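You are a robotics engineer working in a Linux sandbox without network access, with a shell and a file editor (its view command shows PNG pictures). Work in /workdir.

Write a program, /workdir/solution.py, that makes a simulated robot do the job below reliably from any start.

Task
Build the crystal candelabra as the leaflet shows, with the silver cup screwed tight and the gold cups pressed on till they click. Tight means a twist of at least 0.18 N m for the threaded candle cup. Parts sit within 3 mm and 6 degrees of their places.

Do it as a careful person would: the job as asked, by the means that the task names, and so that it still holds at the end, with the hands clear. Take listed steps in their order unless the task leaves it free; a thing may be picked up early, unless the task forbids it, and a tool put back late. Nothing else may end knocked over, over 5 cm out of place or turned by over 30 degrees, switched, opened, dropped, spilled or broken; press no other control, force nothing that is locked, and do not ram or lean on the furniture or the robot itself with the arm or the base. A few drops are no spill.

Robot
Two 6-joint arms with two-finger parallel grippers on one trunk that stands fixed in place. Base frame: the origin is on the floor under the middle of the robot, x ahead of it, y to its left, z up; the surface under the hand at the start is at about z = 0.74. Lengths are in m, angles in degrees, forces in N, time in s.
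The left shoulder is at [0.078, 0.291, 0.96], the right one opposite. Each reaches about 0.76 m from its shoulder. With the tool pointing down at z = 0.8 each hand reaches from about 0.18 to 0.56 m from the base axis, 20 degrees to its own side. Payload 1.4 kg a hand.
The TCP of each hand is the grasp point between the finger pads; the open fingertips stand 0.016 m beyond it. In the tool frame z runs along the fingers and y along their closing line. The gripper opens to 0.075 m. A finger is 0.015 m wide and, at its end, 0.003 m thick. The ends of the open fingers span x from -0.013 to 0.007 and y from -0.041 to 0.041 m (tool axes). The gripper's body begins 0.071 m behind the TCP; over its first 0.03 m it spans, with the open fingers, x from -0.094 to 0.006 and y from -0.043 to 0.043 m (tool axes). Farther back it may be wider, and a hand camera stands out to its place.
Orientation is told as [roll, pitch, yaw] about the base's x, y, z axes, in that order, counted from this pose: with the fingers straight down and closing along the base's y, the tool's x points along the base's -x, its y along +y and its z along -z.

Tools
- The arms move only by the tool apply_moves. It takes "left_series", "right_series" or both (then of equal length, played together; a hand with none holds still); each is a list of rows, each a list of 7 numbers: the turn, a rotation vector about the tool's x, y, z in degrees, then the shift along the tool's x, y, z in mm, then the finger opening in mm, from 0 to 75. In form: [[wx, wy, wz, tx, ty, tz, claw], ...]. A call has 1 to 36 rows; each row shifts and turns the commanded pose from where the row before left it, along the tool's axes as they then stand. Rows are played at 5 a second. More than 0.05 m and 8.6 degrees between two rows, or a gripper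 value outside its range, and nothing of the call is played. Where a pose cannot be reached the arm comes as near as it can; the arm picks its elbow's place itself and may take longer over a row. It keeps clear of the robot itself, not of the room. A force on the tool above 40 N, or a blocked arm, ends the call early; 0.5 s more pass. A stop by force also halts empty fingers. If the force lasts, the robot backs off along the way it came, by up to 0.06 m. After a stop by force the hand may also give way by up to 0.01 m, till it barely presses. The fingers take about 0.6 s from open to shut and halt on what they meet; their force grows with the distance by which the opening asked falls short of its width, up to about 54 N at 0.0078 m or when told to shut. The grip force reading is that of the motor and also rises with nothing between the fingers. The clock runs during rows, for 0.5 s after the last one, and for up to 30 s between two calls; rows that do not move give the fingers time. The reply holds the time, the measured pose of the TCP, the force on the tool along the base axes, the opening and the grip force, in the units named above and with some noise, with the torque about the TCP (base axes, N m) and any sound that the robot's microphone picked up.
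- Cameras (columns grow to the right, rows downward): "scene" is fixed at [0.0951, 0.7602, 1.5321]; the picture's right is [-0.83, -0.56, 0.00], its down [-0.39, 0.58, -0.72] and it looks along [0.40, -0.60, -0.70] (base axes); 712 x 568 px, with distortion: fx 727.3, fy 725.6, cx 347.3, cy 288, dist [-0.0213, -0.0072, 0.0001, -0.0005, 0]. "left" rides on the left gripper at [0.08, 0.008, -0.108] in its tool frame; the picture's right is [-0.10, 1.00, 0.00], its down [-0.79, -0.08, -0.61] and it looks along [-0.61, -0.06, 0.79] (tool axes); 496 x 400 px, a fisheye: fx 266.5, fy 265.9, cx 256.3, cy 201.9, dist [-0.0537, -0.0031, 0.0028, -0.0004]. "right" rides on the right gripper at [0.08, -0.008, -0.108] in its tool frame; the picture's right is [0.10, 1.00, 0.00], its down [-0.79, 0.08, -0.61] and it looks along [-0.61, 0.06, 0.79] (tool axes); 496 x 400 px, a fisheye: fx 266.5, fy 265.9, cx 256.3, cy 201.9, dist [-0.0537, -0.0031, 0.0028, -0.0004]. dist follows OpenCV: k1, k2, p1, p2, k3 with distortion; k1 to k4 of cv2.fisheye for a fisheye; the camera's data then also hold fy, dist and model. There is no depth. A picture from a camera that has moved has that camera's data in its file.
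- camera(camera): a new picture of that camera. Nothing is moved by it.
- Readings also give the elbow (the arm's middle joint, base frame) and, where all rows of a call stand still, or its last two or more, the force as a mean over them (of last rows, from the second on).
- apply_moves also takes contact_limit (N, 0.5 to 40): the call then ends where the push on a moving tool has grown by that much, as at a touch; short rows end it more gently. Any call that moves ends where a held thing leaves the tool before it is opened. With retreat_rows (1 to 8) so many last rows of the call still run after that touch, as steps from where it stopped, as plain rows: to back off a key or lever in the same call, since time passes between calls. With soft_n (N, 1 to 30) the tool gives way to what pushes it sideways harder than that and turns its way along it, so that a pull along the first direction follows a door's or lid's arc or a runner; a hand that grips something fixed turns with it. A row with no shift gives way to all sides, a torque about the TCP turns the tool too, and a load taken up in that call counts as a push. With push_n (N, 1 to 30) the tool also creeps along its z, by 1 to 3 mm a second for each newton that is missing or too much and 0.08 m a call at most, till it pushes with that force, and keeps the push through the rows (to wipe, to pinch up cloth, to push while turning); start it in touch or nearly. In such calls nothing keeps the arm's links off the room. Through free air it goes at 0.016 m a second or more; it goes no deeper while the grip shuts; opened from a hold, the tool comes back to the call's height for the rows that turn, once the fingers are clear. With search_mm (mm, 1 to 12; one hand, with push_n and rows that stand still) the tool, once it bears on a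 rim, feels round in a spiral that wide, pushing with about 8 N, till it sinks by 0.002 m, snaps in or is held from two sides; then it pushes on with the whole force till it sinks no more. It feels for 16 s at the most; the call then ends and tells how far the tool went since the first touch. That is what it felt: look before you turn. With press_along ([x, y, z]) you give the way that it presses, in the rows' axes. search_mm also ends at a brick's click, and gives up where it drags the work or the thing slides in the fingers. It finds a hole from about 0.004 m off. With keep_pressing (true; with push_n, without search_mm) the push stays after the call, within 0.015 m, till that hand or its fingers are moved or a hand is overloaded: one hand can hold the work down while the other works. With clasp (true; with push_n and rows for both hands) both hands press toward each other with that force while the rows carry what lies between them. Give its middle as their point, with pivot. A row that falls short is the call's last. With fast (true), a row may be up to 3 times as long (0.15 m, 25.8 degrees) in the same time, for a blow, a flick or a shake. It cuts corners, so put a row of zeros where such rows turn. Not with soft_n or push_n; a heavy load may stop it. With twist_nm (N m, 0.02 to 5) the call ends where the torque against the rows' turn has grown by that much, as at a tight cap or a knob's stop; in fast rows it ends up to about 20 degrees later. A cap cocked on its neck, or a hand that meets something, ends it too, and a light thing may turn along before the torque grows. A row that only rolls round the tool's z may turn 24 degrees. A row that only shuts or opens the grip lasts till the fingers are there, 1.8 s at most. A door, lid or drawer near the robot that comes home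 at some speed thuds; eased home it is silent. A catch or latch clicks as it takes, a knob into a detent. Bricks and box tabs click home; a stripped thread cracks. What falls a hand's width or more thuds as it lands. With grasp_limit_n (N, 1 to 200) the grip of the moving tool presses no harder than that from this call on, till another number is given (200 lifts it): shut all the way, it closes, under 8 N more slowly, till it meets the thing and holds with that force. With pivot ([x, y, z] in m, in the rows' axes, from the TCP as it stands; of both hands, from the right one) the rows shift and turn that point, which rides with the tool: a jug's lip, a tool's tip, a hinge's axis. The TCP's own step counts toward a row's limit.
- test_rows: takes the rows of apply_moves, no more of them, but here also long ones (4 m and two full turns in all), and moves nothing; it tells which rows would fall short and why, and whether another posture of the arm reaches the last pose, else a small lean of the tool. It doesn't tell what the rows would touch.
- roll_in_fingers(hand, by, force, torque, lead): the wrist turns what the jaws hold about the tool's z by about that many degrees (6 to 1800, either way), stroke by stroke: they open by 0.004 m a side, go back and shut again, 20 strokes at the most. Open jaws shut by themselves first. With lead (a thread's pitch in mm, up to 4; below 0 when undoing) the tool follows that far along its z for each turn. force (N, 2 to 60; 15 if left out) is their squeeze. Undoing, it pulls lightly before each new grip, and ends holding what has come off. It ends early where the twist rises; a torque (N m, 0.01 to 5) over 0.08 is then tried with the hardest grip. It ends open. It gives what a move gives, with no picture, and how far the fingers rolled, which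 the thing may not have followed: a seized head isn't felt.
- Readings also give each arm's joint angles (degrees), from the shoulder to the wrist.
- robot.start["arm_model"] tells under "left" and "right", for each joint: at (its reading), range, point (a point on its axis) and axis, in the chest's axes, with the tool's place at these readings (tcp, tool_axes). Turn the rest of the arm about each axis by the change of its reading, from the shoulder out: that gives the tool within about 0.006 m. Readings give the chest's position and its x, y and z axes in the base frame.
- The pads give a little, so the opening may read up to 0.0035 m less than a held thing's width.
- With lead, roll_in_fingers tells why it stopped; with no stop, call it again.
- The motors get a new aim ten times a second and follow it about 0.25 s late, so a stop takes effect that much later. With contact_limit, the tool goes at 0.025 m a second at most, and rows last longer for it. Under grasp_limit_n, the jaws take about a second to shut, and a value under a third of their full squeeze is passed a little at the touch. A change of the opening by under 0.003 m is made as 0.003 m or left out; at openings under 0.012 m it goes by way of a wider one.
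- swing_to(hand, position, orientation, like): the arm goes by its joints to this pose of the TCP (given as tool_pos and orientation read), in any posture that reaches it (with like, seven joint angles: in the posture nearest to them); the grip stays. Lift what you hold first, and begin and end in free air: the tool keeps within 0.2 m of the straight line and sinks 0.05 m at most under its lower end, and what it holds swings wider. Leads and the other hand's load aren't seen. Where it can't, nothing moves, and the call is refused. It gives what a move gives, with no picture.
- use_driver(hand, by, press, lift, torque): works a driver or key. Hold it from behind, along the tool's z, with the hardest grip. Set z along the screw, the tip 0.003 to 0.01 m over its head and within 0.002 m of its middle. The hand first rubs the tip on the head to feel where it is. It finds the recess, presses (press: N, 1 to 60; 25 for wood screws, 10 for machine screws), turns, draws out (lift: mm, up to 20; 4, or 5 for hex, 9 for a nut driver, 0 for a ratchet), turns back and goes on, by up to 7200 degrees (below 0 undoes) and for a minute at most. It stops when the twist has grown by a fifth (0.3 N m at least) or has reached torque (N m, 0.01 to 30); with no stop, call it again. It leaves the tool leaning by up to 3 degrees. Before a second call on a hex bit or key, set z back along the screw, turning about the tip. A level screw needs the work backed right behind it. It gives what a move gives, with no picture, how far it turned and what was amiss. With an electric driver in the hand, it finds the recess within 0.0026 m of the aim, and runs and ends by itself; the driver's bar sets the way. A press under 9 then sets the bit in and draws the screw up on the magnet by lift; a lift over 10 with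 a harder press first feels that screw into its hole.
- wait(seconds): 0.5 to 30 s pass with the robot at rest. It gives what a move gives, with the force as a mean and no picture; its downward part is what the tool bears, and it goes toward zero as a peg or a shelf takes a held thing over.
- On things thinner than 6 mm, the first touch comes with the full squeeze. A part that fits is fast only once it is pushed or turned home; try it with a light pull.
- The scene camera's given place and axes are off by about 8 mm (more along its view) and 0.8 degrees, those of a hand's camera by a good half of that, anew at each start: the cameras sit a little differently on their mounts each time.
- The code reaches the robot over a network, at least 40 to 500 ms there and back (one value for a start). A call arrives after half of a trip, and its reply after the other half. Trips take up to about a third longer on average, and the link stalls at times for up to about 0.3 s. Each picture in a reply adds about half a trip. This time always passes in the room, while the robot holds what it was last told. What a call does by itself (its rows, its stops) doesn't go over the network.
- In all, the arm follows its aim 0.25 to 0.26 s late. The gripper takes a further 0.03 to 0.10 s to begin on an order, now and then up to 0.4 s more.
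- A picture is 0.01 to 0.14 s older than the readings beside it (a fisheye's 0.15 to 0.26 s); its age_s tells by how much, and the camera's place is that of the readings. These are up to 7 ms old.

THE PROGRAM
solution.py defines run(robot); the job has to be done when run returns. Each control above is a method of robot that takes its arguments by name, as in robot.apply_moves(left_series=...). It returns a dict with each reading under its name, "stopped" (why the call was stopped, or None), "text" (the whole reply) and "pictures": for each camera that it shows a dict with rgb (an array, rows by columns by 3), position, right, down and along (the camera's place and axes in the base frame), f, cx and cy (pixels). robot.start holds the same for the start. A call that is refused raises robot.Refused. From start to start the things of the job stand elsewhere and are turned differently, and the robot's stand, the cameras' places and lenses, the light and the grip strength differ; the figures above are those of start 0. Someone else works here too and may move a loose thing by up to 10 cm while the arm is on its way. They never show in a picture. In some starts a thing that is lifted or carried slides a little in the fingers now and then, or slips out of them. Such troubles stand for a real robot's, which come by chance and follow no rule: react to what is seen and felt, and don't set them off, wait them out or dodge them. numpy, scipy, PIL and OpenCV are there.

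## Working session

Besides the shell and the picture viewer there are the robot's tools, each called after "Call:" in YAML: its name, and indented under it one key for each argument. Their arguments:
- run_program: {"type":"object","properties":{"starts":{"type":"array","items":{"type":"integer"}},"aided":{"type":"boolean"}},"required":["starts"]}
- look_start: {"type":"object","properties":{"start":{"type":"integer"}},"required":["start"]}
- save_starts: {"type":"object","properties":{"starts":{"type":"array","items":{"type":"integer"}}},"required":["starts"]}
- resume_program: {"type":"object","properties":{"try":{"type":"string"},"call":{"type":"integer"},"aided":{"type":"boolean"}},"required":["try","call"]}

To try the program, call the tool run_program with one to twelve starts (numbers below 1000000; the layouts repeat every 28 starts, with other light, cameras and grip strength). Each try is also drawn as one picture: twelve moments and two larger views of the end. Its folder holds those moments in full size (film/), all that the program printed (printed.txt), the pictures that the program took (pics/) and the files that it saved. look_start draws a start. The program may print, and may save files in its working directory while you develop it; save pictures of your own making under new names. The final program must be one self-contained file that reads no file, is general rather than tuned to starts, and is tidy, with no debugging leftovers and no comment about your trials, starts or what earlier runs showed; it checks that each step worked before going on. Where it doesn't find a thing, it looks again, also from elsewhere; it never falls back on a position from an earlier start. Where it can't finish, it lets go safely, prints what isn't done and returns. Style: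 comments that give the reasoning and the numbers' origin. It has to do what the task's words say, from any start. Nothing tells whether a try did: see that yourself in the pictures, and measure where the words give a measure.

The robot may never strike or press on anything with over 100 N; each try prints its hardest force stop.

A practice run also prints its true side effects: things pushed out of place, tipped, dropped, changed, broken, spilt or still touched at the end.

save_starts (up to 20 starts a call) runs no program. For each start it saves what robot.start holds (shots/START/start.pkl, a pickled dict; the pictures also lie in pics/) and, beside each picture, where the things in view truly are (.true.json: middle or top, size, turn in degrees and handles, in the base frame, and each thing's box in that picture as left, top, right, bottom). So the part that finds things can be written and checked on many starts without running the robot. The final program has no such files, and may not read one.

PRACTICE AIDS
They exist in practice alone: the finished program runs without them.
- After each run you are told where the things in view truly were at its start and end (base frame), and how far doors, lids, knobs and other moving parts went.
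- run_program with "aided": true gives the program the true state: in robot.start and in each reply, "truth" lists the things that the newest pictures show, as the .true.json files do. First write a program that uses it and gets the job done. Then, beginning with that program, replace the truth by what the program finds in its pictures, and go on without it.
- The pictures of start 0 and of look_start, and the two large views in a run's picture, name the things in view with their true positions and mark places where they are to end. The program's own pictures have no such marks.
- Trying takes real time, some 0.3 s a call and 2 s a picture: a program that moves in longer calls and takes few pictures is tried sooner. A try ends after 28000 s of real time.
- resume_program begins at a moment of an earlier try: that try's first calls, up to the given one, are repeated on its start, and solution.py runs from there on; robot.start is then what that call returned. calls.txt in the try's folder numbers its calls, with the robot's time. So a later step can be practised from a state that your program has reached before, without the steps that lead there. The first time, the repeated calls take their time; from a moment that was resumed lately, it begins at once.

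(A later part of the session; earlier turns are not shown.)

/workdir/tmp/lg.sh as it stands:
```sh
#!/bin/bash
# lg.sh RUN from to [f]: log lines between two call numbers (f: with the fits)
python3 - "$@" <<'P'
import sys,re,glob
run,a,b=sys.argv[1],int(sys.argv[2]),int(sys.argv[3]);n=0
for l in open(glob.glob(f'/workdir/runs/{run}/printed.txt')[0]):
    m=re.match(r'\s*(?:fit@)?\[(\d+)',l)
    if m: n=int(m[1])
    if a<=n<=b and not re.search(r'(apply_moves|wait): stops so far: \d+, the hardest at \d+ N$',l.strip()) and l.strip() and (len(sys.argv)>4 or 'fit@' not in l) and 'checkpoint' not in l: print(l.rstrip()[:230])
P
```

Call:
run_program:
  starts: [17,18,19,20,21,22]

```text
start 17: the program ran to its end; ended at 1439 s after 885 calls; force stops 0; side effects: none; picture: runs/046_start17/film.png
truly, at the start (base frame, m): candelabra foot middle [0.523, 0.004, 0.825], turned -80.0 degrees; large crystal ball middle [0.458, 0.463, 0.757], turned 89.0 degrees; spacer ring middle [0.532, -0.159, 0.747], turned 110.0 degrees; large crystal ball middle [0.366, -0.074, 0.757], turned 19.0 degrees; cross arm middle [0.386, 0.279, 0.761], turned 92.0 degrees; small crystal ball middle [0.653, 0.079, 0.755], turned -164.0 degrees; drip dish middle [0.417, -0.235, 0.746], turned 25.0 degrees; drip dish middle [0.314, -0.181, 0.746], turned 130.0 degrees; drip dish middle [0.494, -0.362, 0.746], turned -51.0 degrees; taper candle middle [0.595, -0.213, 0.798], turned -90.0 degrees; taper candle middle [0.594, -0.275, 0.798], turned -90.0 degrees; taper candle middle [0.594, -0.337, 0.798], turned -90.0 degrees; crystal drop middle [0.456, 0.267, 0.746], turned 97.0 degrees; crystal drop middle [0.521, 0.207, 0.746], turned -81.0 degrees; crystal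 drop middle [0.565, 0.479, 0.746], turned 50.0 degrees; crystal drop middle [0.426, -0.115, 0.746], turned 29.0 degrees
truly, at the end (base frame, m): candelabra foot middle [0.318, 0.063, 0.825], turned -47.0 degrees; large crystal ball middle [0.318, 0.064, 0.783], turned 34.0 degrees; spacer ring middle [0.318, 0.064, 0.807], turned 140.0 degrees; large crystal ball middle [0.318, 0.063, 0.831], turned 31.0 degrees; cross arm middle [0.317, 0.063, 0.869], turned 91.0 degrees; small crystal ball middle [0.318, 0.063, 0.879], turned -175.0 degrees; drip dish middle [0.315, 0.183, 0.882], turned 76.0 degrees; drip dish middle [0.317, 0.063, 0.9], turned 149.0 degrees; drip dish middle [0.318, -0.057, 0.882], turned -2.0 degrees; taper candle middle [0.319, -0.057, 0.947], turned -59.0 degrees; taper candle middle [0.318, 0.064, 0.971], turned -31.0 degrees; taper candle middle [0.316, 0.184, 0.947], turned -29.0 degrees; crystal drop middle [0.316, 0.123, 0.841], turned -56.0 degrees; crystal drop middle [0.317, 0.002, 0.841], turned 122.0 degrees; crystal drop middle [0.257, 0.063, 0.841], turned -25.0 degrees; crystal drop middle [0.376, 0.063, 0.841], turned 109.0 degrees
=[0. 0. 0.]
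[881] locate candle 0.65 [ 0.19  0.22 -0.29] 0.5
   fit@[880, 881] foot s=0.40 n=2621 d=[ 0.83 -0.3  -0.13] r=[0. 0. 0.]; cross arm s=0.45 n=3228 d=[-0.13 -0.1  -0.1 ] r=[ 0.01  0.23 -0.06]
   fit@[880, 881] candle s=0.55 n=726 d=[-0.67 -1.5  -0.39] r=[ 0.01 -0.47  0.  ]; gold cup s=0.52 n=399 d=[0.22 0.49 0.08] r=[0. 0. 0.]
[881] locate candle 0.55 [-0.45 -1.99 -0.48] 0.2
The candelabra is built.
_______________________________________________________________________________________________________________________________________________________________________________________________________________________________________________________________________________________________________________________________________________________________________________________________________________________________________________________________________________________________________________________________________________________________________________________________________________________________________________________________________________________________________________________________________________________________________________________________________________________________________________________________________________________________________________________________________________________________________________________________________________________________________________________________________________________________________________________________________________________________________________________________________________________________________________________________________________________________________________________________________________________________________________________________________________________________________________________________________________________________________________________________________________________________________________________________________________________________________________________________________________________________________________________________________________________________________________________________________________________________________________________________________________________________________________________________________________________________________________________________________________________________________________________________________________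_
END steps 19 calls 885 t 1438.9 cpu 205 
@699/s14 no place to hand the gold cup over.

start 18: the program ran to its end; ended at 1492 s after 933 calls; force stops 0; side effects: none; picture: runs/046_start18/film.png
truly, at the start (base frame, m): candelabra foot middle [0.458, 0.081, 0.825], turned -88.0 degrees; large crystal ball middle [0.424, 0.354, 0.757], turned -35.0 degrees; spacer ring middle [0.434, 0.568, 0.747], turned -55.0 degrees; large crystal ball middle [0.594, 0.059, 0.757], turned -99.0 degrees; cross arm middle [0.286, 0.4, 0.761], turned -92.0 degrees; small crystal ball middle [0.399, 0.201, 0.755], turned 121.0 degrees; drip dish middle [0.466, -0.073, 0.746], turned -85.0 degrees; drip dish middle [0.28, 0.146, 0.746], turned 97.0 degrees; drip dish middle [0.54, -0.339, 0.746], turned 136.0 degrees; taper candle middle [0.409, -0.169, 0.798], turned -77.0 degrees; taper candle middle [0.423, -0.23, 0.798], turned -77.0 degrees; taper candle middle [0.437, -0.29, 0.798], turned -77.0 degrees; crystal drop middle [0.441, 0.47, 0.746], turned -141.0 degrees; crystal drop middle [0.563, 0.124, 0.746], turned 141.0 degrees; crystal drop middle [0.509, 0.203, 0.746], turned 52.0 degrees; crystal drop middle [0.254, 0.03, 0.746], turned 26.0 degrees
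truly, at the end (base frame, m): candelabra foot middle [0.415, 0.137, 0.825], turned -69.0 degrees; large crystal ball middle [0.415, 0.136, 0.783], turned -60.0 degrees; spacer ring middle [0.414, 0.136, 0.807], turned -120.0 degrees; large crystal ball middle [0.415, 0.137, 0.831], turned -119.0 degrees; cross arm middle [0.414, 0.137, 0.869], turned -93.0 degrees; small crystal ball middle [0.415, 0.136, 0.879], turned 69.0 degrees; drip dish middle [0.415, 0.137, 0.9], turned -75.0 degrees; drip dish middle [0.42, 0.258, 0.882], turned -144.0 degrees; drip dish middle [0.409, 0.017, 0.882], turned 174.0 degrees; taper candle middle [0.42, 0.258, 0.947], turned -21.0 degrees; taper candle middle [0.414, 0.137, 0.971], turned -40.0 degrees; taper candle middle [0.409, 0.017, 0.947], turned -40.0 degrees; crystal drop middle [0.473, 0.134, 0.841], turned 69.0 degrees; crystal drop middle [0.355, 0.14, 0.841], turned 72.0 degrees; crystal drop middle [0.412, 0.078, 0.841], turned 114.0 degrees; crystal drop middle [0.417, 0.198, 0.841], turned 99.0 degrees
-0.36  0.44 -0.41] r=[0.11 0.18 0.65]
   fit@[928, 929] candle s=0.34 n=523 d=[-1.62  1.54 -1.39] r=[-0.26 -0.44  0.  ]; gold cup s=0.25 n=404 d=[-0.08 -0.31  0.11] r=[0. 0. 0.]
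[929] locate candle 0.34 [-1.13  1.61 -1.49] 0.3
The candelabra is built.
________________________________________________________________________________________________________________________________________________________________________________________________________________________________________________________________________________________________________________________________________________________________________________________________________________________________________________________________________________________________________________________________________________________________________________________________________________________________________________________________________________________________________________________________________________________________________________________________________________________________________________________________________________________________________________________________________________________________________________________________________________________________________________________________________________________________________________________________________________________________________________________________________________________________________________________________________________________________________________________________________________________________________________________________________________________________________________________________________________________________________________________________________________________________________________________________________________________________________________________________________________________________________________________________________________________________________________________________________________________________________________________________________________________________________________________________________________________________________________________________________________________________________________________________________________
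END steps 19 calls 933 t 1491.7 cpu 233 
@208/s2 the spacer ring is no longer where it was.
@426/s8 no room for a second hand on the drop.
@615/s13 no room for a second hand on the silver cup.
@619/s13 no room for a second hand on the silver cup.

start 19: the program ran to its end; ended at 1752 s after 1065 calls; force stops 0; side effects: none; picture: runs/046_start19/film.png
truly, at the start (base frame, m): candelabra foot middle [0.41, -0.06, 0.825], turned -90.0 degrees; large crystal ball middle [0.382, 0.181, 0.757], turned 9.0 degrees; spacer ring middle [0.366, -0.195, 0.747], turned 158.0 degrees; large crystal ball middle [0.628, 0.235, 0.757], turned 98.0 degrees; cross arm middle [0.24, 0.07, 0.761], turned 85.0 degrees; small crystal ball middle [0.408, 0.409, 0.755], turned 55.0 degrees; drip dish middle [0.274, -0.136, 0.746], turned 73.0 degrees; drip dish middle [0.246, -0.46, 0.746], turned -124.0 degrees; drip dish middle [0.26, -0.338, 0.746], turned 160.0 degrees; taper candle middle [0.362, -0.269, 0.798], turned -88.0 degrees; taper candle middle [0.365, -0.331, 0.798], turned -88.0 degrees; taper candle middle [0.367, -0.393, 0.798], turned -88.0 degrees; crystal drop middle [0.323, 0.303, 0.746], turned -75.0 degrees; crystal drop middle [0.399, 0.097, 0.746], turned -4.0 degrees; crystal drop middle [0.493, 0.339, 0.746], turned -114.0 degrees; threaded candle cup middle [0.518, -0.2, 0.754], turned 140.0 degrees
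truly, at the end (base frame, m): candelabra foot middle [0.352, 0.146, 0.825], turned -56.0 degrees; large crystal ball middle [0.351, 0.145, 0.783], turned -42.0 degrees; spacer ring middle [0.351, 0.146, 0.807], turned -177.0 degrees; large crystal ball middle [0.352, 0.146, 0.831], turned 105.0 degrees; cross arm middle [0.352, 0.146, 0.869], turned 85.0 degrees; small crystal ball middle [0.352, 0.146, 0.879], turned 0.0 degrees; drip dish middle [0.351, 0.145, 0.9], turned 99.0 degrees; drip dish middle [0.343, 0.026, 0.882], turned 6.0 degrees; drip dish middle [0.362, 0.266, 0.882], turned -122.0 degrees; taper candle middle [0.352, 0.145, 0.971], turned -39.0 degrees; taper candle middle [0.362, 0.266, 0.947], turned -31.0 degrees; taper candle middle [0.343, 0.026, 0.947], turned -19.0 degrees; crystal drop middle [0.347, 0.087, 0.841], turned 11.0 degrees; crystal drop middle [0.292, 0.15, 0.841], turned 18.0 degrees; crystal drop middle [0.356, 0.206, 0.841], turned 39.0 degrees; crystal drop middle [0.412, 0.141, 0.841], turned -8.0 degrees
, 1062] candle s=0.59 n=427 d=[-0.55 -1.94 -0.76] r=[ 1.02 -0.47  0.  ]; gold cup s=0.67 n=364 d=[ 0.13  0.38 -0.17] r=[0. 0. 0.]
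[1062] locate candle 0.59 [-0.24 -1.39 -0.58] 1.1
The candelabra is built.
________________________________________________________________________________________________________________________________________________________________________________________________________________________________________________________________________________________________________________________________________________________________________________________________________________________________________________________________________________________________________________________________________________________________________________________________________________________________________________________________________________________________________________________________________________________________________________________________________________________________________________________________________________________________________________________________________________________________________________________________________________________________________________________________________________________________________________________________________________________________________________________________________________________________________________________________________________________________________________________________________________________________________________________________________________________________________________________________________________________________________________________________________________________________________________________________________________________________________________________________________________________________________________________________________________________________________________________________________________________________________________________________________________________________________________________________________________________________________________________________________________________________________________________________________________
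END steps 19 calls 1065 t 1751.7 cpu 399 
@459/s8 the fingers shut to 0.0 mm on the drop.
@489/s8 the fingers shut to 0.0 mm on the drop.
@523/s8 the fingers shut to 0.0 mm on the drop.
@670/s11 the drip dish is no longer where it was.
@689/s11 the drip dish does not lie quite as was thought.

start 20: the program ran to its end; ended at 1310 s after 910 calls; force stops 0; side effects: none; picture: runs/046_start20/film.png
truly, at the start (base frame, m): candelabra foot middle [0.459, -0.054, 0.825], turned -90.0 degrees; large crystal ball middle [0.439, 0.404, 0.757], turned 76.0 degrees; spacer ring middle [0.56, 0.112, 0.747], turned 57.0 degrees; large crystal ball middle [0.48, 0.098, 0.757], turned -29.0 degrees; cross arm middle [0.307, 0.277, 0.761], turned -82.0 degrees; small crystal ball middle [0.445, 0.331, 0.755], turned -60.0 degrees; drip dish middle [0.525, -0.178, 0.746], turned 93.0 degrees; drip dish middle [0.272, -0.018, 0.746], turned 101.0 degrees; drip dish middle [0.565, -0.381, 0.746], turned -1.0 degrees; taper candle middle [0.453, -0.323, 0.798], turned -95.0 degrees; taper candle middle [0.448, -0.385, 0.798], turned -95.0 degrees; taper candle middle [0.443, -0.446, 0.798], turned -95.0 degrees; crystal drop middle [0.447, 0.185, 0.746], turned 22.0 degrees; crystal drop middle [0.492, 0.223, 0.746], turned 0.0 degrees; crystal drop middle [0.596, -0.027, 0.746], turned 147.0 degrees; crystal drop middle [0.597, -0.093, 0.746], turned -55.0 degrees
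truly, at the end (base frame, m): candelabra foot middle [0.378, 0.06, 0.825], turned -57.0 degrees; large crystal ball middle [0.377, 0.06, 0.783], turned 16.0 degrees; spacer ring middle [0.377, 0.06, 0.807], turned 48.0 degrees; large crystal ball middle [0.378, 0.06, 0.831], turned -20.0 degrees; cross arm middle [0.377, 0.061, 0.869], turned -89.0 degrees; small crystal ball middle [0.377, 0.06, 0.879], turned -101.0 degrees; drip dish middle [0.378, 0.06, 0.9], turned 124.0 degrees; drip dish middle [0.376, 0.181, 0.882], turned 162.0 degrees; drip dish middle [0.378, -0.059, 0.882], turned 90.0 degrees; taper candle middle [0.378, 0.06, 0.971], turned -40.0 degrees; taper candle middle [0.376, 0.181, 0.947], turned -29.0 degrees; taper candle middle [0.379, -0.059, 0.947], turned -30.0 degrees; crystal drop middle [0.376, 0.12, 0.841], turned 42.0 degrees; crystal drop middle [0.377, 0.0, 0.841], turned -109.0 degrees; crystal drop middle [0.317, 0.059, 0.841], turned -134.0 degrees; crystal drop middle [0.436, 0.061, 0.841], turned -176.0 degrees
; gold cup s=0.53 n=120 d=[0.36 0.02 0.12] r=[0. 0. 0.]
[906] locate candle 0.53 [ 0.1   0.15 -0.69] 0.6
   fit@[905, 906] foot s=0.40 n=2236 d=[ 0.08  0.07 -0.11] r=[0. 0. 0.]; cross arm s=0.43 n=3292 d=[-0.54  0.5  -0.34] r=[ 0.07 -0.03  0.05]
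   fit@[905, 906] candle s=0.45 n=698 d=[-0.22 -1.83 -0.05] r=[ 1.15 -0.56  0.  ]; gold cup s=0.50 n=464 d=[0.27 0.34 0.15] r=[0. 0. 0.]
[906] locate candle 0.45 [ 0.03 -1.1  -0.18] 1.4
The candelabra is built.
________________________________________________________________________________________________________________________________________________________________________________________________________________________________________________________________________________________________________________________________________________________________________________________________________________________________________________________________________________________________________________________________________________________________________________________________________________________________________________________________________________________________________________________________________________________________________________________________________________________________________________________________________________________________________________________________________________________________________________________________________________________________________________________________________________________________________________________________________________________________________________________________________________________________________________________________________________________________________________________________________________________________________________________________________________________________________________________________________________________________________________________________________________________________________________________________________________________________________________________________________________________________________________________________________________________________________________________________________________________________________________________________________________________________________________________________________________________________________________________________________________________________________________________________________________
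END steps 19 calls 910 t 1310.5 cpu 205

start 21: the program ran to its end; ended at 1445 s after 965 calls; force stops 0; side effects: none; picture: runs/046_start21/film.png
truly, at the start (base frame, m): candelabra foot middle [0.431, -0.042, 0.825], turned 172.0 degrees; large crystal ball middle [0.421, 0.154, 0.757], turned -105.0 degrees; spacer ring middle [0.344, 0.079, 0.747], turned 10.0 degrees; large crystal ball middle [0.531, 0.452, 0.757], turned 29.0 degrees; cross arm middle [0.292, 0.246, 0.761], turned -91.0 degrees; small crystal ball middle [0.63, 0.216, 0.755], turned 106.0 degrees; drip dish middle [0.424, -0.406, 0.746], turned -89.0 degrees; drip dish middle [0.229, 0.049, 0.746], turned 74.0 degrees; drip dish middle [0.237, -0.094, 0.746], turned 96.0 degrees; taper candle middle [0.583, -0.204, 0.798], turned -114.0 degrees; taper candle middle [0.558, -0.261, 0.798], turned -114.0 degrees; taper candle middle [0.533, -0.317, 0.798], turned -114.0 degrees; crystal drop middle [0.709, 0.329, 0.746], turned 79.0 degrees; crystal drop middle [0.424, 0.266, 0.746], turned -50.0 degrees; crystal drop middle [0.579, 0.029, 0.746], turned -78.0 degrees; crystal drop middle [0.454, 0.345, 0.746], turned 165.0 degrees
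truly, at the end (base frame, m): candelabra foot middle [0.391, -0.105, 0.825], turned 171.0 degrees; large crystal ball middle [0.391, -0.105, 0.831], turned -135.0 degrees; spacer ring middle [0.391, -0.105, 0.807], turned -6.0 degrees; large crystal ball middle [0.391, -0.104, 0.783], turned -40.0 degrees; cross arm middle [0.39, -0.105, 0.869], turned -86.0 degrees; small crystal ball middle [0.39, -0.105, 0.879], turned 68.0 degrees; drip dish middle [0.39, -0.105, 0.9], turned -48.0 degrees; drip dish middle [0.399, -0.225, 0.882], turned -14.0 degrees; drip dish middle [0.381, 0.014, 0.882], turned 168.0 degrees; taper candle middle [0.399, -0.225, 0.947], turned -131.0 degrees; taper candle middle [0.381, 0.014, 0.947], turned -80.0 degrees; taper candle middle [0.39, -0.105, 0.971], turned -80.0 degrees; crystal drop middle [0.33, -0.109, 0.841], turned 14.0 degrees; crystal drop middle [0.386, -0.045, 0.841], turned 41.0 degrees; crystal drop middle [0.394, -0.166, 0.841], turned -54.0 degrees; crystal drop middle [0.449, -0.1, 0.841], turned 59.0 degrees
old cup s=0.51 n=265 d=[ 0.15 -0.02 -0.06] r=[0. 0. 0.]
[961] locate candle 0.49 [ 0.27 -0.79  1.1 ] 1.2
   fit@[960, 961] foot s=0.45 n=2557 d=[ 0.1   0.54 -0.37] r=[0. 0. 0.]; cross arm s=0.47 n=4472 d=[-0.12  0.51 -0.4 ] r=[0.04 0.01 0.06]
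   fit@[960, 961] candle s=0.47 n=151 d=[-0.65 -0.06  0.04] r=[-0.02 -0.07  0.  ]; gold cup s=0.55 n=350 d=[ 0.2  -0.3  -0.09] r=[0. 0. 0.]
[961] locate candle 0.47 [-0.79  0.22  0.13] 0.1
The candelabra is built.
________________________________________________________________________________________________________________________________________________________________________________________________________________________________________________________________________________________________________________________________________________________________________________________________________________________________________________________________________________________________________________________________________________________________________________________________________________________________________________________________________________________________________________________________________________________________________________________________________________________________________________________________________________________________________________________________________________________________________________________________________________________________________________________________________________________________________________________________________________________________________________________________________________________________________________________________________________________________________________________________________________________________________________________________________________________________________________________________________________________________________________________________________________________________________________________________________________________________________________________________________________________________________________________________________________________________________________________________________________________________________________________________________________________________________________________________________________________________________________________________________________________________________________________________________________
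END steps 19 calls 965 t 1445.0 cpu 216

start 22: the program ran to its end; ended at 1580 s after 1077 calls; force stops 0; side effects: none; picture: runs/046_start22/film.png
truly, at the start (base frame, m): candelabra foot middle [0.509, 0.005, 0.825], turned -1.0 degrees; large crystal ball middle [0.744, 0.321, 0.757], turned 138.0 degrees; spacer ring middle [0.606, -0.081, 0.747], turned -91.0 degrees; large crystal ball middle [0.488, 0.481, 0.757], turned -171.0 degrees; cross arm middle [0.366, 0.267, 0.761], turned -82.0 degrees; small crystal ball middle [0.498, 0.17, 0.755], turned 175.0 degrees; drip dish middle [0.293, 0.027, 0.746], turned -95.0 degrees; drip dish middle [0.328, -0.393, 0.746], turned 78.0 degrees; drip dish middle [0.369, -0.195, 0.746], turned 96.0 degrees; taper candle middle [0.534, -0.276, 0.798], turned -79.0 degrees; taper candle middle [0.546, -0.337, 0.798], turned -79.0 degrees; taper candle middle [0.558, -0.397, 0.798], turned -79.0 degrees; crystal drop middle [0.665, 0.301, 0.746], turned 1.0 degrees; crystal drop middle [0.573, 0.456, 0.746], turned 92.0 degrees; crystal drop middle [0.395, -0.002, 0.746], turned 41.0 degrees; crystal drop middle [0.681, 0.196, 0.746], turned 20.0 degrees
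truly, at the end (base frame, m): candelabra foot middle [0.32, -0.004, 0.825], turned 28.0 degrees; large crystal ball middle [0.319, -0.004, 0.831], turned 114.0 degrees; large crystal ball middle [0.32, -0.004, 0.783], turned 116.0 degrees; cross arm middle [0.32, -0.004, 0.869], turned -96.0 degrees; small crystal ball middle [0.32, -0.005, 0.879], turned 141.0 degrees; drip dish middle [0.32, -0.005, 0.9], turned -119.0 degrees; drip dish middle [0.331, 0.115, 0.882], turned 175.0 degrees; drip dish middle [0.308, -0.123, 0.882], turned 89.0 degrees; taper candle middle [0.32, -0.005, 0.971], turned -42.0 degrees; taper candle middle [0.332, 0.115, 0.947], turned -19.0 degrees; taper candle middle [0.307, -0.123, 0.947], turned -40.0 degrees; crystal drop middle [0.26, 0.002, 0.841], turned -140.0 degrees; crystal drop middle [0.379, -0.01, 0.841], turned 20.0 degrees; crystal drop middle [0.314, -0.063, 0.841], turned 2.0 degrees; threaded candle cup middle [0.32, -0.004, 0.919], turned -108.0 degrees; push-on candle cup middle [0.332, 0.116, 0.899], turned 161.0 degrees
.55  0.1 ] r=[0. 0. 0.]; cross arm s=0.38 n=2926 d=[-0.42  0.36 -0.47] r=[ 0.31 -0.22  0.2 ]
   fit@[1067, 1068] candle s=0.21 n=622 d=[-2.18 -0.39 -0.16] r=[ 1.34 -3.85  0.  ]; gold cup s=0.27 n=392 d=[-0.33  0.15  0.08] r=[0. 0. 0.]
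[1073] locate candle 0.21 [ 1.71  0.7  -0.09] 4.4
The candelabra is built.
________________________________________________________________________________________________________________________________________________________________________________________________________________________________________________________________________________________________________________________________________________________________________________________________________________________________________________________________________________________________________________________________________________________________________________________________________________________________________________________________________________________________________________________________________________________________________________________________________________________________________________________________________________________________________________________________________________________________________________________________________________________________________________________________________________________________________________________________________________________________________________________________________________________________________________________________________________________________________________________________________________________________________________________________________________________________________________________________________________________________________________________________________________________________________________________________________________________________________________________________________________________________________________________________________________________________________________________________________________________________________________________________________________________________________________________________________________________________________________________________________________________________________________________________________________
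END steps 19 calls 1077 t 1580.3 cpu 249 
@524/s8 the fingers shut to 0.0 mm on the drop.
@557/s8 the fingers shut to 0.0 mm on the drop.
@761/s13 the silver cup is no longer where it was.
```

```bash
cd /workdir; tmp/lg.sh 046_start19 435 570 f | grep -v "candle block"; echo; tmp/lg.sh 046_start22 500 600 f| grep -v "candle block"
```

```text
   fit@[438, 439] foot s=0.40 n=1135 d=[-0.15 -0.41 -0.27] r=[0. 0. 0.]; cross arm s=0.48 n=2772 d=[ 0.05 -0.17 -0.55] r=[ 0.1  -0.01  0.83]
   fit@[438, 439] drop s=0.47 n=296 d=[-0.49  0.31 -0.05] r=[-0.4  -0.05  0.  ]; cross arm s=0.61 n=112 d=[-0.11  0.14  0.05] r=[0. 0. 0.]
[439] locate drop 0.47 [-0.35 -0.06 -0.1 ] 0.3
##### 8 drop
[439] TAKE drop at [0.53 0.16] left cost 5.1 pitch None z35 spot [ 2.35 13.36] lean 28 lift 13.5
   fit@[443] drop s=0.31 n=48 d=[0.94 1.65 0.  ] r=[0.   0.   0.82]
   fit@[446] drop s=0.00 n=0 d=[0. 0. 0.] r=[0. 0. 0.]
[459] closed False 0.0 lag [-7.74  4.46 -6.5 ]
Trouble: the fingers shut to 0.0 mm on the drop.
[459] RECOVER 1
[463] LOOKNEAR [0.53 0.16 0.75] ['drop']
   fit@[466, 469, 472] empty block s=0.70 n=1946 d=[ 0.81 -0.51  0.  ] r=[ 0.    0.   -0.28]
[472] regain drop [0.52 0.15 0.75] [ 0.36 -0.93  0.1 ] 0.41
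[472] still lost []
[472] TAKE drop at [0.52 0.15] left cost 6.6 pitch None z36 spot [ 5. 14.] lean 42 lift 8.8
   fit@[475] drop s=0.40 n=58 d=[-0.06  2.26  0.  ] r=[0.   0.   0.76]
   fit@[478] drop s=0.00 n=0 d=[0. 0. 0.] r=[0. 0. 0.]
[489] closed False 0.0 lag [-2.03  1.47 -4.47]
Trouble: the fingers shut to 0.0 mm on the drop.
[489] RECOVER False
[493] LOOKNEAR [0.52 0.15 0.75] ['drop']
   fit@[496, 499, 502] empty block s=0.68 n=1543 d=[ 0.18 -0.6   0.  ] r=[0.   0.   0.08]
[502] regain drop [0.52 0.15 0.75] [ 0.22 -0.97  0.1 ] 0.32
[502] still lost []
[502] TAKE drop at [0.52 0.15] left cost 10.3 pitch None z32 spot [ 4.68 13.95] lean 38 lift 15.6
   fit@[505] drop s=0.38 n=10 d=[-1.1   1.05  0.  ] r=[ 0.    0.   -0.58]
   fit@[508] drop s=0.00 n=0 d=[0. 0. 0.] r=[0. 0. 0.]
[523] closed False 0.0 lag [-3.3   2.89 -1.12]
Trouble: the fingers shut to 0.0 mm on the drop.
[523] RECOVER 1
[527] LOOKNEAR [0.52 0.15 0.75] ['drop']
   fit@[530, 533, 536] empty block s=0.68 n=1664 d=[-1.68  0.4   0.  ] r=[ 0.    0.   -0.65]
[536] regain drop [0.51 0.14 0.75] [ 0.04 -0.99  0.1 ] 0.33
[536] still lost []
[536] TAKE drop at [0.51 0.14] left cost 4.7 pitch None z53 spot [ 3.4  12.64] lean 18 lift 4.5
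   fit@[539] drop s=0.00 n=0 d=[0. 0. 0.] r=[0. 0. 0.]
   fit@[542] drop s=0.00 n=0 d=[0. 0. 0.] r=[0. 0. 0.]
[550] closed True 16.8 lag [-2.39  1.96 -1.87]
[551] SETDOWN drop
[557] set down [0.54 0.4  0.79]
[557] LOOKNEAR [0.52 0.42 0.74] ['drop']
   fit@[560, 563, 566] small ball s=0.61 n=526 d=[0.27 0.47 0.  ] r=[0. 0. 0.]
[566] regain drop [0.53 0.43 0.75] [ 0.61 -0.79  0.1 ] 0.36
[566] still lost []
[566] TAKE drop at [0.53 0.43] left cost 3.2 pitch 78 z52 spot [1.  9.5] lean 7 lift 0.0
   fit@[569] drop s=0.43 n=276 d=[0.9 0.8 0. ] r=[0.   0.   1.05]

   fit@[503, 504] foot s=0.38 n=856 d=[ 0.02 -0.38 -0.04] r=[0. 0. 0.]; cross arm s=0.39 n=3188 d=[ 0.41 -0.2  -0.02] r=[ 0.04 -0.37 -0.37]
   fit@[503, 504] drop s=0.40 n=405 d=[ 0.35  0.58 -0.03] r=[0.01 0.1  0.  ]; cross arm s=0.71 n=67 d=[ 0.13 -0.11  0.36] r=[0. 0. 0.]
[504] locate drop 0.4 [ 0.17  0.7  -0.39] 0.3
##### 8 drop
[504] TAKE drop at [0.66 0.3 ] left cost 3.3 pitch None z34 spot [ 3.71 12.76] lean 41 lift 9.6
   fit@[508] drop s=0.35 n=204 d=[1.99 1.79 0.  ] r=[ 0.   0.  -0.8]
   fit@[511] drop s=0.00 n=0 d=[0. 0. 0.] r=[0. 0. 0.]
[524] closed False 0.0 lag [-0.73  1.35 -0.49]
Trouble: the fingers shut to 0.0 mm on the drop.
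[524] RECOVER 1
[528] LOOKNEAR [0.67 0.3  0.75] ['drop']
   fit@[531, 534, 537] empty block s=0.82 n=1368 d=[-0.4  -0.49  0.  ] r=[0.   0.   0.06]
[537] regain drop [0.64 0.32 0.75] [-0.42 -0.9   0.1 ] 0.3
[537] still lost []
[537] TAKE drop at [0.64 0.32] left cost 4.5 pitch None z27 spot [ 4.38 13.37] lean 35 lift 11.5
   fit@[540] drop s=0.00 n=0 d=[0. 0. 0.] r=[0. 0. 0.]
   fit@[543] drop s=0.00 n=0 d=[0. 0. 0.] r=[0. 0. 0.]
[557] closed False 0.0 lag [-4.01  0.36 -5.3 ]
Trouble: the fingers shut to 0.0 mm on the drop.
[557] RECOVER False
[561] LOOKNEAR [0.64 0.32 0.75] ['drop']
   fit@[564, 567, 570] empty block s=0.79 n=1457 d=[-0.37 -0.87  0.  ] r=[0.   0.   0.01]
[570] regain drop [0.65 0.31 0.75] [-0.47 -0.88  0.1 ] 0.36
[570] still lost []
[570] TAKE drop at [0.65 0.31] left cost 3.7 pitch None z33 spot [ 3.7  12.05] lean 25 lift 1.8
   fit@[573] drop s=0.00 n=0 d=[0. 0. 0.] r=[0. 0. 0.]
[581] closed True 7.2 lag [-1.21  0.24 -2.16]
[582] SETDOWN drop
[587] set down [0.42 0.24 0.79]
[587] LOOKNEAR [0.42 0.24 0.75] ['drop']
   fit@[590, 593, 596] small ball s=0.68 n=391 d=[ 0.4  -0.73  0.  ] r=[0. 0. 0.]
[596] regain drop [0.42 0.24 0.75] [-0.99  0.14  0.1 ] 0.39
[596] still lost []
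[596] TAKE drop at [0.42 0.24] left cost 1.7 pitch -36 z52 spot [ 3.  11.5] lean 49 lift 0.0
   fit@[599] drop s=0.37 n=192 d=[ 0.38 -0.45  0.  ] r=[ 0.    0.   -0.28]
```

View /workdir/runs/046_start22/film.png

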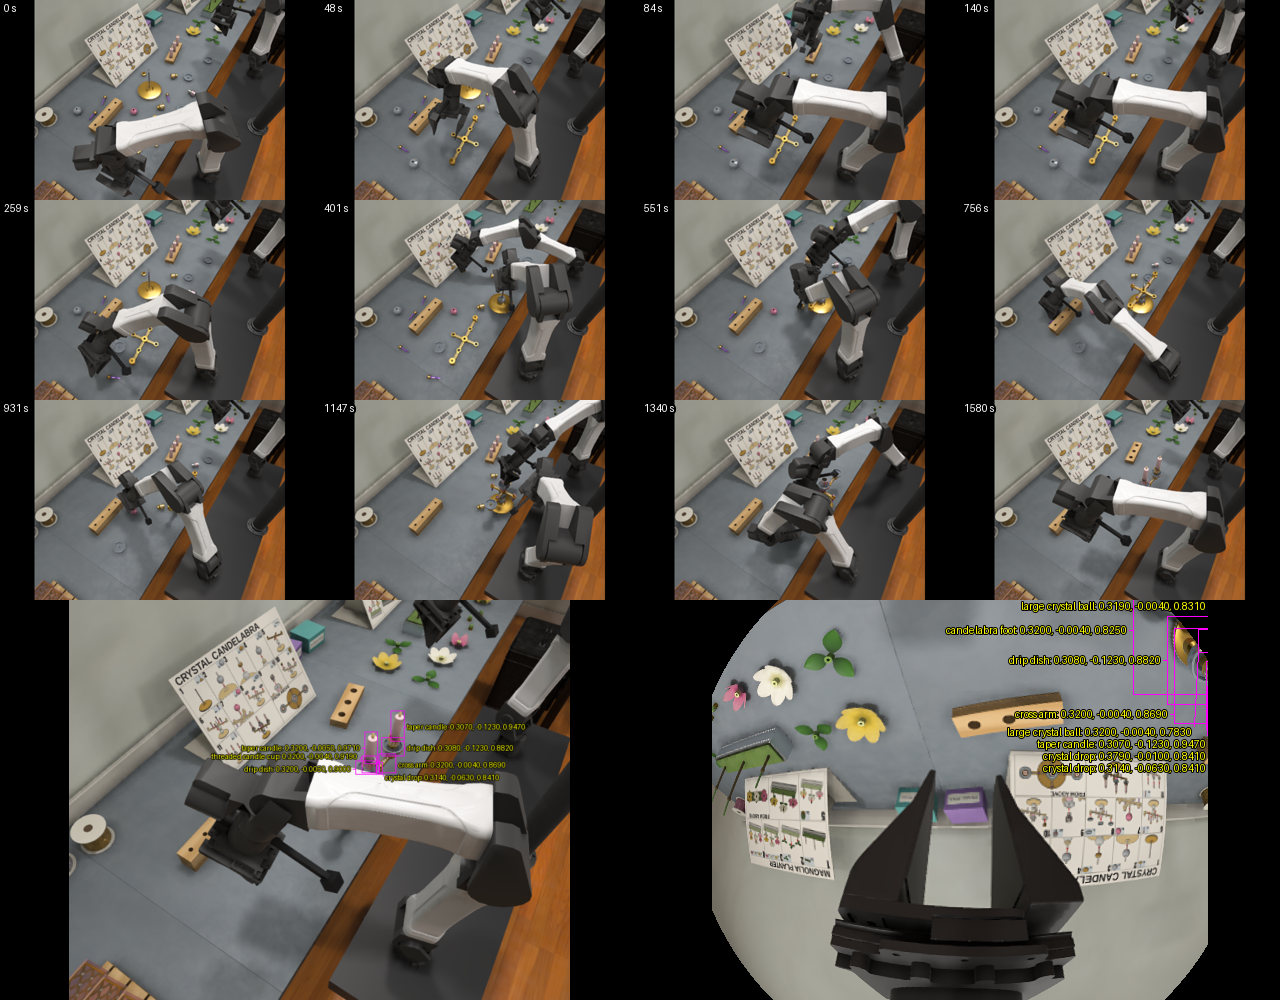

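Call:
run_program:
  starts: [23,24,25,26,27]

```text
start 23: the program ran to its end; ended at 1991 s after 1075 calls; force stops 0; side effects: none; picture: runs/047_start23/film.png
truly, at the start (base frame, m): candelabra foot middle [0.466, -0.021, 0.825], turned -80.0 degrees; large crystal ball middle [0.586, 0.516, 0.757], turned -139.0 degrees; spacer ring middle [0.245, 0.083, 0.747], turned -13.0 degrees; large crystal ball middle [0.509, 0.136, 0.757], turned 125.0 degrees; cross arm middle [0.313, 0.347, 0.761], turned 84.0 degrees; small crystal ball middle [0.444, 0.276, 0.755], turned -107.0 degrees; drip dish middle [0.326, -0.144, 0.746], turned 32.0 degrees; drip dish middle [0.342, -0.302, 0.746], turned -6.0 degrees; drip dish middle [0.295, -0.399, 0.746], turned 156.0 degrees; taper candle middle [0.515, -0.178, 0.798], turned -90.0 degrees; taper candle middle [0.515, -0.24, 0.798], turned -90.0 degrees; taper candle middle [0.515, -0.302, 0.798], turned -90.0 degrees; crystal drop middle [0.643, 0.396, 0.746], turned 88.0 degrees; crystal drop middle [0.663, 0.335, 0.746], turned 135.0 degrees; crystal drop middle [0.671, 0.268, 0.746], turned 45.0 degrees; crystal drop middle [0.339, 0.049, 0.746], turned 50.0 degrees
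truly, at the end (base frame, m): candelabra foot middle [0.311, -0.01, 0.825], turned -53.0 degrees; large crystal ball middle [0.311, -0.011, 0.831], turned 147.0 degrees; spacer ring middle [0.311, -0.011, 0.807], turned -32.0 degrees; large crystal ball middle [0.311, -0.011, 0.783], turned 95.0 degrees; cross arm middle [0.312, -0.01, 0.869], turned 88.0 degrees; small crystal ball middle [0.311, -0.011, 0.879], turned -159.0 degrees; drip dish middle [0.307, -0.129, 0.882], turned 63.0 degrees; drip dish middle [0.311, -0.011, 0.9], turned 42.0 degrees; drip dish middle [0.315, 0.11, 0.882], turned -98.0 degrees; taper candle middle [0.307, -0.129, 0.947], turned -70.0 degrees; taper candle middle [0.316, 0.11, 0.947], turned -29.0 degrees; taper candle middle [0.311, -0.01, 0.971], turned -41.0 degrees; crystal drop middle [0.314, 0.049, 0.841], turned -52.0 degrees; crystal drop middle [0.251, -0.008, 0.841], turned 5.0 degrees; crystal drop middle [0.309, -0.069, 0.841], turned 48.0 degrees; crystal drop middle [0.371, -0.013, 0.841], turned 62.0 degrees
1.07 -0.56] r=[ 0.27 -0.12  0.07]
   fit@[1070, 1071] candle s=0.54 n=636 d=[-0.87 -0.46 -1.15] r=[ 1.51 -1.08  0.  ]; gold cup s=0.55 n=419 d=[ 0.1   0.51 -0.1 ] r=[0. 0. 0.]
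[1071] locate candle 0.54 [ 0.03  0.43 -1.02] 2.1
The candelabra is built.
________________________________________________________________________________________________________________________________________________________________________________________________________________________________________________________________________________________________________________________________________________________________________________________________________________________________________________________________________________________________________________________________________________________________________________________________________________________________________________________________________________________________________________________________________________________________________________________________________________________________________________________________________________________________________________________________________________________________________________________________________________________________________________________________________________________________________________________________________________________________________________________________________________________________________________________________________________________________________________________________________________________________________________________________________________________________________________________________________________________________________________________________________________________________________________________________________________________________________________________________________________________________________________________________________________________________________________________________________________________________________________________________________________________________________________________________________________________________________________________________________________________________________________________________________________
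END steps 19 calls 1075 t 1991.1 cpu 228 
@282/s4 the cross arm is no longer where it was.
@782/s14 no room for a second hand on the gold cup.
@786/s14 no room for a second hand on the gold cup.
@878/s15 the gold cup slipped out of the right hand.

start 24: the program ran to its end; ended at 1673 s after 995 calls; force stops 0; side effects: none; picture: runs/047_start24/film.png
truly, at the start (base frame, m): candelabra foot middle [0.559, -0.079, 0.825], turned 44.0 degrees; large crystal ball middle [0.379, 0.374, 0.757], turned -125.0 degrees; spacer ring middle [0.404, -0.124, 0.747], turned 24.0 degrees; large crystal ball middle [0.589, 0.063, 0.757], turned -1.0 degrees; cross arm middle [0.356, 0.157, 0.761], turned -88.0 degrees; small crystal ball middle [0.479, 0.195, 0.755], turned -160.0 degrees; drip dish middle [0.328, -0.219, 0.746], turned -124.0 degrees; drip dish middle [0.541, -0.222, 0.746], turned -3.0 degrees; drip dish middle [0.308, -0.4, 0.746], turned 41.0 degrees; taper candle middle [0.465, -0.322, 0.798], turned -115.0 degrees; taper candle middle [0.439, -0.378, 0.798], turned -115.0 degrees; taper candle middle [0.413, -0.434, 0.798], turned -115.0 degrees; crystal drop middle [0.487, 0.262, 0.746], turned 95.0 degrees; crystal drop middle [0.518, 0.345, 0.746], turned -96.0 degrees; crystal drop middle [0.496, 0.117, 0.746], turned -146.0 degrees; crystal drop middle [0.637, 0.101, 0.746], turned 173.0 degrees
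truly, at the end (base frame, m): candelabra foot middle [0.308, -0.127, 0.825], turned 48.0 degrees; large crystal ball middle [0.308, -0.128, 0.783], turned 148.0 degrees; spacer ring middle [0.309, -0.127, 0.807], turned 16.0 degrees; large crystal ball middle [0.308, -0.127, 0.831], turned -80.0 degrees; cross arm middle [0.308, -0.127, 0.869], turned -99.0 degrees; small crystal ball middle [0.308, -0.127, 0.879], turned 149.0 degrees; drip dish middle [0.327, -0.009, 0.882], turned -64.0 degrees; drip dish middle [0.308, -0.127, 0.9], turned 6.0 degrees; drip dish middle [0.288, -0.246, 0.882], turned 79.0 degrees; taper candle middle [0.288, -0.246, 0.947], turned -89.0 degrees; taper candle middle [0.327, -0.009, 0.947], turned -50.0 degrees; taper candle middle [0.308, -0.128, 0.971], turned -59.0 degrees; crystal drop middle [0.297, -0.187, 0.841], turned -79.0 degrees; crystal drop middle [0.366, -0.137, 0.841], turned -46.0 degrees; crystal drop middle [0.317, -0.068, 0.841], turned 113.0 degrees; crystal drop middle [0.249, -0.118, 0.841], turned -65.0 degrees
 0.]
[991] locate candle 0.39 [ 0.02 -0.03 -0.48] 0.6
   fit@[985, 986] foot s=0.36 n=2065 d=[-0.34  0.47 -0.43] r=[0. 0. 0.]; cross arm s=0.41 n=2832 d=[-0.91  0.02 -0.71] r=[ 0.06 -0.12  0.03]
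   fit@[985, 986] candle s=0.41 n=689 d=[-0.81 -1.27 -0.38] r=[ 1.1  -0.55  0.  ]; gold cup s=0.41 n=445 d=[-0.02  0.29  0.24] r=[0. 0. 0.]
[991] locate candle 0.41 [-0.28 -0.54 -0.61] 1.3
The candelabra is built.
________________________________________________________________________________________________________________________________________________________________________________________________________________________________________________________________________________________________________________________________________________________________________________________________________________________________________________________________________________________________________________________________________________________________________________________________________________________________________________________________________________________________________________________________________________________________________________________________________________________________________________________________________________________________________________________________________________________________________________________________________________________________________________________________________________________________________________________________________________________________________________________________________________________________________________________________________________________________________________________________________________________________________________________________________________________________________________________________________________________________________________________________________________________________________________________________________________________________________________________________________________________________________________________________________________________________________________________________________________________________________________________________________________________________________________________________________________________________________________________________________________________________________________________________________________
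END steps 19 calls 995 t 1673.0 cpu 218 
@306/s4 the cross arm is no longer where it was.

start 25: the program ran to its end; ended at 1692 s after 942 calls; force stops 0; side effects: none; picture: runs/047_start25/film.png
truly, at the start (base frame, m): candelabra foot middle [0.521, -0.138, 0.825], turned 70.0 degrees; large crystal ball middle [0.518, -0.001, 0.757], turned -113.0 degrees; spacer ring middle [0.485, 0.137, 0.747], turned 64.0 degrees; large crystal ball middle [0.403, 0.075, 0.757], turned 70.0 degrees; cross arm middle [0.397, 0.318, 0.761], turned -96.0 degrees; small crystal ball middle [0.626, 0.218, 0.755], turned 146.0 degrees; drip dish middle [0.37, -0.266, 0.746], turned 121.0 degrees; drip dish middle [0.271, -0.022, 0.746], turned -71.0 degrees; drip dish middle [0.362, -0.507, 0.746], turned 121.0 degrees; taper candle middle [0.592, -0.309, 0.798], turned -111.0 degrees; taper candle middle [0.57, -0.367, 0.798], turned -111.0 degrees; taper candle middle [0.547, -0.424, 0.798], turned -111.0 degrees; crystal drop middle [0.549, 0.315, 0.746], turned 93.0 degrees; crystal drop middle [0.576, 0.39, 0.746], turned -122.0 degrees; crystal drop middle [0.728, 0.228, 0.746], turned 179.0 degrees; crystal drop middle [0.395, -0.134, 0.746], turned -154.0 degrees
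truly, at the end (base frame, m): candelabra foot middle [0.382, 0.087, 0.825], turned 100.0 degrees; large crystal ball middle [0.382, 0.088, 0.783], turned -93.0 degrees; spacer ring middle [0.381, 0.087, 0.807], turned 53.0 degrees; large crystal ball middle [0.382, 0.087, 0.831], turned 57.0 degrees; cross arm middle [0.382, 0.087, 0.869], turned -90.0 degrees; small crystal ball middle [0.382, 0.087, 0.879], turned 115.0 degrees; drip dish middle [0.382, 0.087, 0.9], turned 159.0 degrees; drip dish middle [0.382, 0.208, 0.882], turned -22.0 degrees; drip dish middle [0.382, -0.032, 0.882], turned -171.0 degrees; taper candle middle [0.383, -0.033, 0.947], turned -69.0 degrees; taper candle middle [0.382, 0.207, 0.947], turned -40.0 degrees; taper candle middle [0.382, 0.087, 0.971], turned -38.0 degrees; crystal drop middle [0.322, 0.087, 0.841], turned 25.0 degrees; crystal drop middle [0.442, 0.087, 0.841], turned 141.0 degrees; crystal drop middle [0.382, 0.028, 0.841], turned 85.0 degrees; crystal drop middle [0.381, 0.147, 0.841], turned -80.0 degrees
 cup s=0.34 n=211 d=[ 0.17 -0.1   0.17] r=[0. 0. 0.]
[939] locate candle 0.51 [ 0.05  0.1  -1.09] 0.4
   fit@[938, 939] foot s=0.39 n=1595 d=[-0.36 -0.24 -0.16] r=[0. 0. 0.]; cross arm s=0.45 n=3142 d=[-0.16 -0.27 -0.37] r=[-0.05  0.01 -0.  ]
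   fit@[938, 939] candle s=0.64 n=268 d=[-0.51 -2.    0.2 ] r=[-0.5  -0.18  0.  ]; gold cup s=0.64 n=531 d=[-0.    0.29  0.09] r=[0. 0. 0.]
[939] locate candle 0.64 [-0.34 -2.75  0.11] 0.6
The candelabra is built.
________________________________________________________________________________________________________________________________________________________________________________________________________________________________________________________________________________________________________________________________________________________________________________________________________________________________________________________________________________________________________________________________________________________________________________________________________________________________________________________________________________________________________________________________________________________________________________________________________________________________________________________________________________________________________________________________________________________________________________________________________________________________________________________________________________________________________________________________________________________________________________________________________________________________________________________________________________________________________________________________________________________________________________________________________________________________________________________________________________________________________________________________________________________________________________________________________________________________________________________________________________________________________________________________________________________________________________________________________________________________________________________________________________________________________________________________________________________________________________________________________________________________________________________________________________
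END steps 19 calls 942 t 1691.5 cpu 192

start 26: the program ran to its end; ended at 1473 s after 937 calls; force stops 0; side effects: none; picture: runs/047_start26/film.png
truly, at the start (base frame, m): candelabra foot middle [0.414, -0.031, 0.825], turned -137.0 degrees; large crystal ball middle [0.529, 0.428, 0.757], turned -95.0 degrees; spacer ring middle [0.212, 0.12, 0.747], turned -17.0 degrees; large crystal ball middle [0.57, 0.024, 0.757], turned -26.0 degrees; cross arm middle [0.325, 0.225, 0.761], turned -90.0 degrees; small crystal ball middle [0.434, 0.305, 0.755], turned -94.0 degrees; drip dish middle [0.293, -0.418, 0.746], turned -70.0 degrees; drip dish middle [0.357, -0.215, 0.746], turned -92.0 degrees; drip dish middle [0.268, -0.102, 0.746], turned 15.0 degrees; taper candle middle [0.53, -0.273, 0.798], turned -57.0 degrees; taper candle middle [0.563, -0.325, 0.798], turned -57.0 degrees; taper candle middle [0.597, -0.377, 0.798], turned -57.0 degrees; crystal drop middle [0.678, 0.392, 0.746], turned -130.0 degrees; crystal drop middle [0.506, 0.096, 0.746], turned -132.0 degrees; crystal drop middle [0.438, 0.15, 0.746], turned -38.0 degrees; threaded candle cup middle [0.428, -0.261, 0.754], turned -36.0 degrees
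truly, at the end (base frame, m): candelabra foot middle [0.308, -0.012, 0.825], turned -117.0 degrees; large crystal ball middle [0.308, -0.012, 0.831], turned -145.0 degrees; spacer ring middle [0.307, -0.013, 0.807], turned -128.0 degrees; large crystal ball middle [0.308, -0.012, 0.783], turned -48.0 degrees; cross arm middle [0.308, -0.011, 0.869], turned -92.0 degrees; small crystal ball middle [0.307, -0.013, 0.879], turned -145.0 degrees; drip dish middle [0.304, -0.131, 0.882], turned 9.0 degrees; drip dish middle [0.312, 0.109, 0.882], turned -54.0 degrees; drip dish middle [0.307, -0.013, 0.9], turned 20.0 degrees; taper candle middle [0.308, -0.013, 0.971], turned -11.0 degrees; taper candle middle [0.312, 0.109, 0.947], turned 9.0 degrees; taper candle middle [0.304, -0.132, 0.947], turned -20.0 degrees; crystal drop middle [0.306, -0.071, 0.841], turned 94.0 degrees; crystal drop middle [0.31, 0.05, 0.841], turned -19.0 degrees; crystal drop middle [0.367, -0.013, 0.841], turned 4.0 degrees; crystal drop middle [0.248, -0.009, 0.841], turned -3.0 degrees
5] 1.5
   fit@[932, 933] foot s=0.40 n=2110 d=[-0.43 -0.92 -0.42] r=[0. 0. 0.]; cross arm s=0.49 n=3235 d=[-0.53  0.14 -0.69] r=[ 0.01 -0.13 -0.04]
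   fit@[932, 933] candle s=0.53 n=927 d=[-0.5  -1.27 -0.72] r=[ 2.05 -0.44  0.  ]; gold cup s=0.57 n=439 d=[-0.13  0.49 -0.04] r=[0. 0. 0.]
[933] locate candle 0.53 [ 0.04  0.13 -0.65] 2.1
The candelabra is built.
________________________________________________________________________________________________________________________________________________________________________________________________________________________________________________________________________________________________________________________________________________________________________________________________________________________________________________________________________________________________________________________________________________________________________________________________________________________________________________________________________________________________________________________________________________________________________________________________________________________________________________________________________________________________________________________________________________________________________________________________________________________________________________________________________________________________________________________________________________________________________________________________________________________________________________________________________________________________________________________________________________________________________________________________________________________________________________________________________________________________________________________________________________________________________________________________________________________________________________________________________________________________________________________________________________________________________________________________________________________________________________________________________________________________________________________________________________________________________________________________________________________________________________________________________________
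END steps 19 calls 937 t 1473.2 cpu 219 
@434/s8 the fingers shut to 0.0 mm on the drop.
@460/s8 the fingers shut to 0.0 mm on the drop.

start 27: the program ran to its end; ended at 1505 s after 863 calls; force stops 0; side effects: none; picture: runs/047_start27/film.png
truly, at the start (base frame, m): candelabra foot middle [0.561, 0.029, 0.825], turned 140.0 degrees; large crystal ball middle [0.703, 0.424, 0.757], turned 23.0 degrees; spacer ring middle [0.648, 0.526, 0.747], turned 76.0 degrees; large crystal ball middle [0.39, 0.155, 0.757], turned -161.0 degrees; cross arm middle [0.345, 0.332, 0.761], turned -89.0 degrees; small crystal ball middle [0.469, 0.202, 0.755], turned -2.0 degrees; drip dish middle [0.291, 0.016, 0.746], turned -88.0 degrees; drip dish middle [0.408, -0.058, 0.746], turned 103.0 degrees; drip dish middle [0.456, -0.173, 0.746], turned 15.0 degrees; taper candle middle [0.575, -0.139, 0.798], turned -69.0 degrees; taper candle middle [0.597, -0.197, 0.798], turned -69.0 degrees; taper candle middle [0.619, -0.255, 0.798], turned -69.0 degrees; crystal drop middle [0.423, 0.08, 0.746], turned -61.0 degrees; crystal drop middle [0.496, 0.393, 0.746], turned 5.0 degrees; crystal drop middle [0.476, 0.499, 0.746], turned 117.0 degrees; crystal drop middle [0.453, 0.284, 0.746], turned 173.0 degrees
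truly, at the end (base frame, m): candelabra foot middle [0.327, 0.063, 0.825], turned 163.0 degrees; large crystal ball middle [0.326, 0.063, 0.831], turned 7.0 degrees; spacer ring middle [0.326, 0.062, 0.807], turned 16.0 degrees; large crystal ball middle [0.327, 0.063, 0.783], turned 176.0 degrees; cross arm middle [0.326, 0.063, 0.869], turned -91.0 degrees; small crystal ball middle [0.326, 0.062, 0.879], turned -25.0 degrees; drip dish middle [0.326, 0.062, 0.9], turned -87.0 degrees; drip dish middle [0.323, -0.057, 0.882], turned 113.0 degrees; drip dish middle [0.328, 0.183, 0.882], turned 54.0 degrees; taper candle middle [0.327, 0.063, 0.971], turned -39.0 degrees; taper candle middle [0.329, 0.183, 0.947], turned -19.0 degrees; taper candle middle [0.323, -0.058, 0.947], turned -39.0 degrees; crystal drop middle [0.324, 0.003, 0.841], turned -58.0 degrees; crystal drop middle [0.385, 0.062, 0.841], turned 46.0 degrees; crystal drop middle [0.265, 0.064, 0.841], turned -8.0 degrees; crystal drop middle [0.327, 0.122, 0.841], turned 40.0 degrees
old cup s=0.53 n=181 d=[0.31 0.05 0.26] r=[0. 0. 0.]
[859] locate candle 0.53 [ 1.15 -0.69 -0.09] 2.6
   fit@[858, 859] foot s=0.39 n=2326 d=[ 0.2  -0.34  0.01] r=[0. 0. 0.]; cross arm s=0.43 n=3773 d=[-0.38 -0.07 -0.2 ] r=[-0.03  0.06  0.05]
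   fit@[858, 859] candle s=0.62 n=349 d=[-0.66 -0.52 -0.12] r=[-0.8   0.01  0.  ]; gold cup s=0.64 n=395 d=[ 0.22  0.01 -0.17] r=[0. 0. 0.]
[859] locate candle 0.62 [-0.89 -1.27  0.06] 0.8
The candelabra is built.
________________________________________________________________________________________________________________________________________________________________________________________________________________________________________________________________________________________________________________________________________________________________________________________________________________________________________________________________________________________________________________________________________________________________________________________________________________________________________________________________________________________________________________________________________________________________________________________________________________________________________________________________________________________________________________________________________________________________________________________________________________________________________________________________________________________________________________________________________________________________________________________________________________________________________________________________________________________________________________________________________________________________________________________________________________________________________________________________________________________________________________________________________________________________________________________________________________________________________________________________________________________________________________________________________________________________________________________________________________________________________________________________________________________________________________________________________________________________________________________________________________________________________________________________________________
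END steps 19 calls 863 t 1504.8 cpu 181
```

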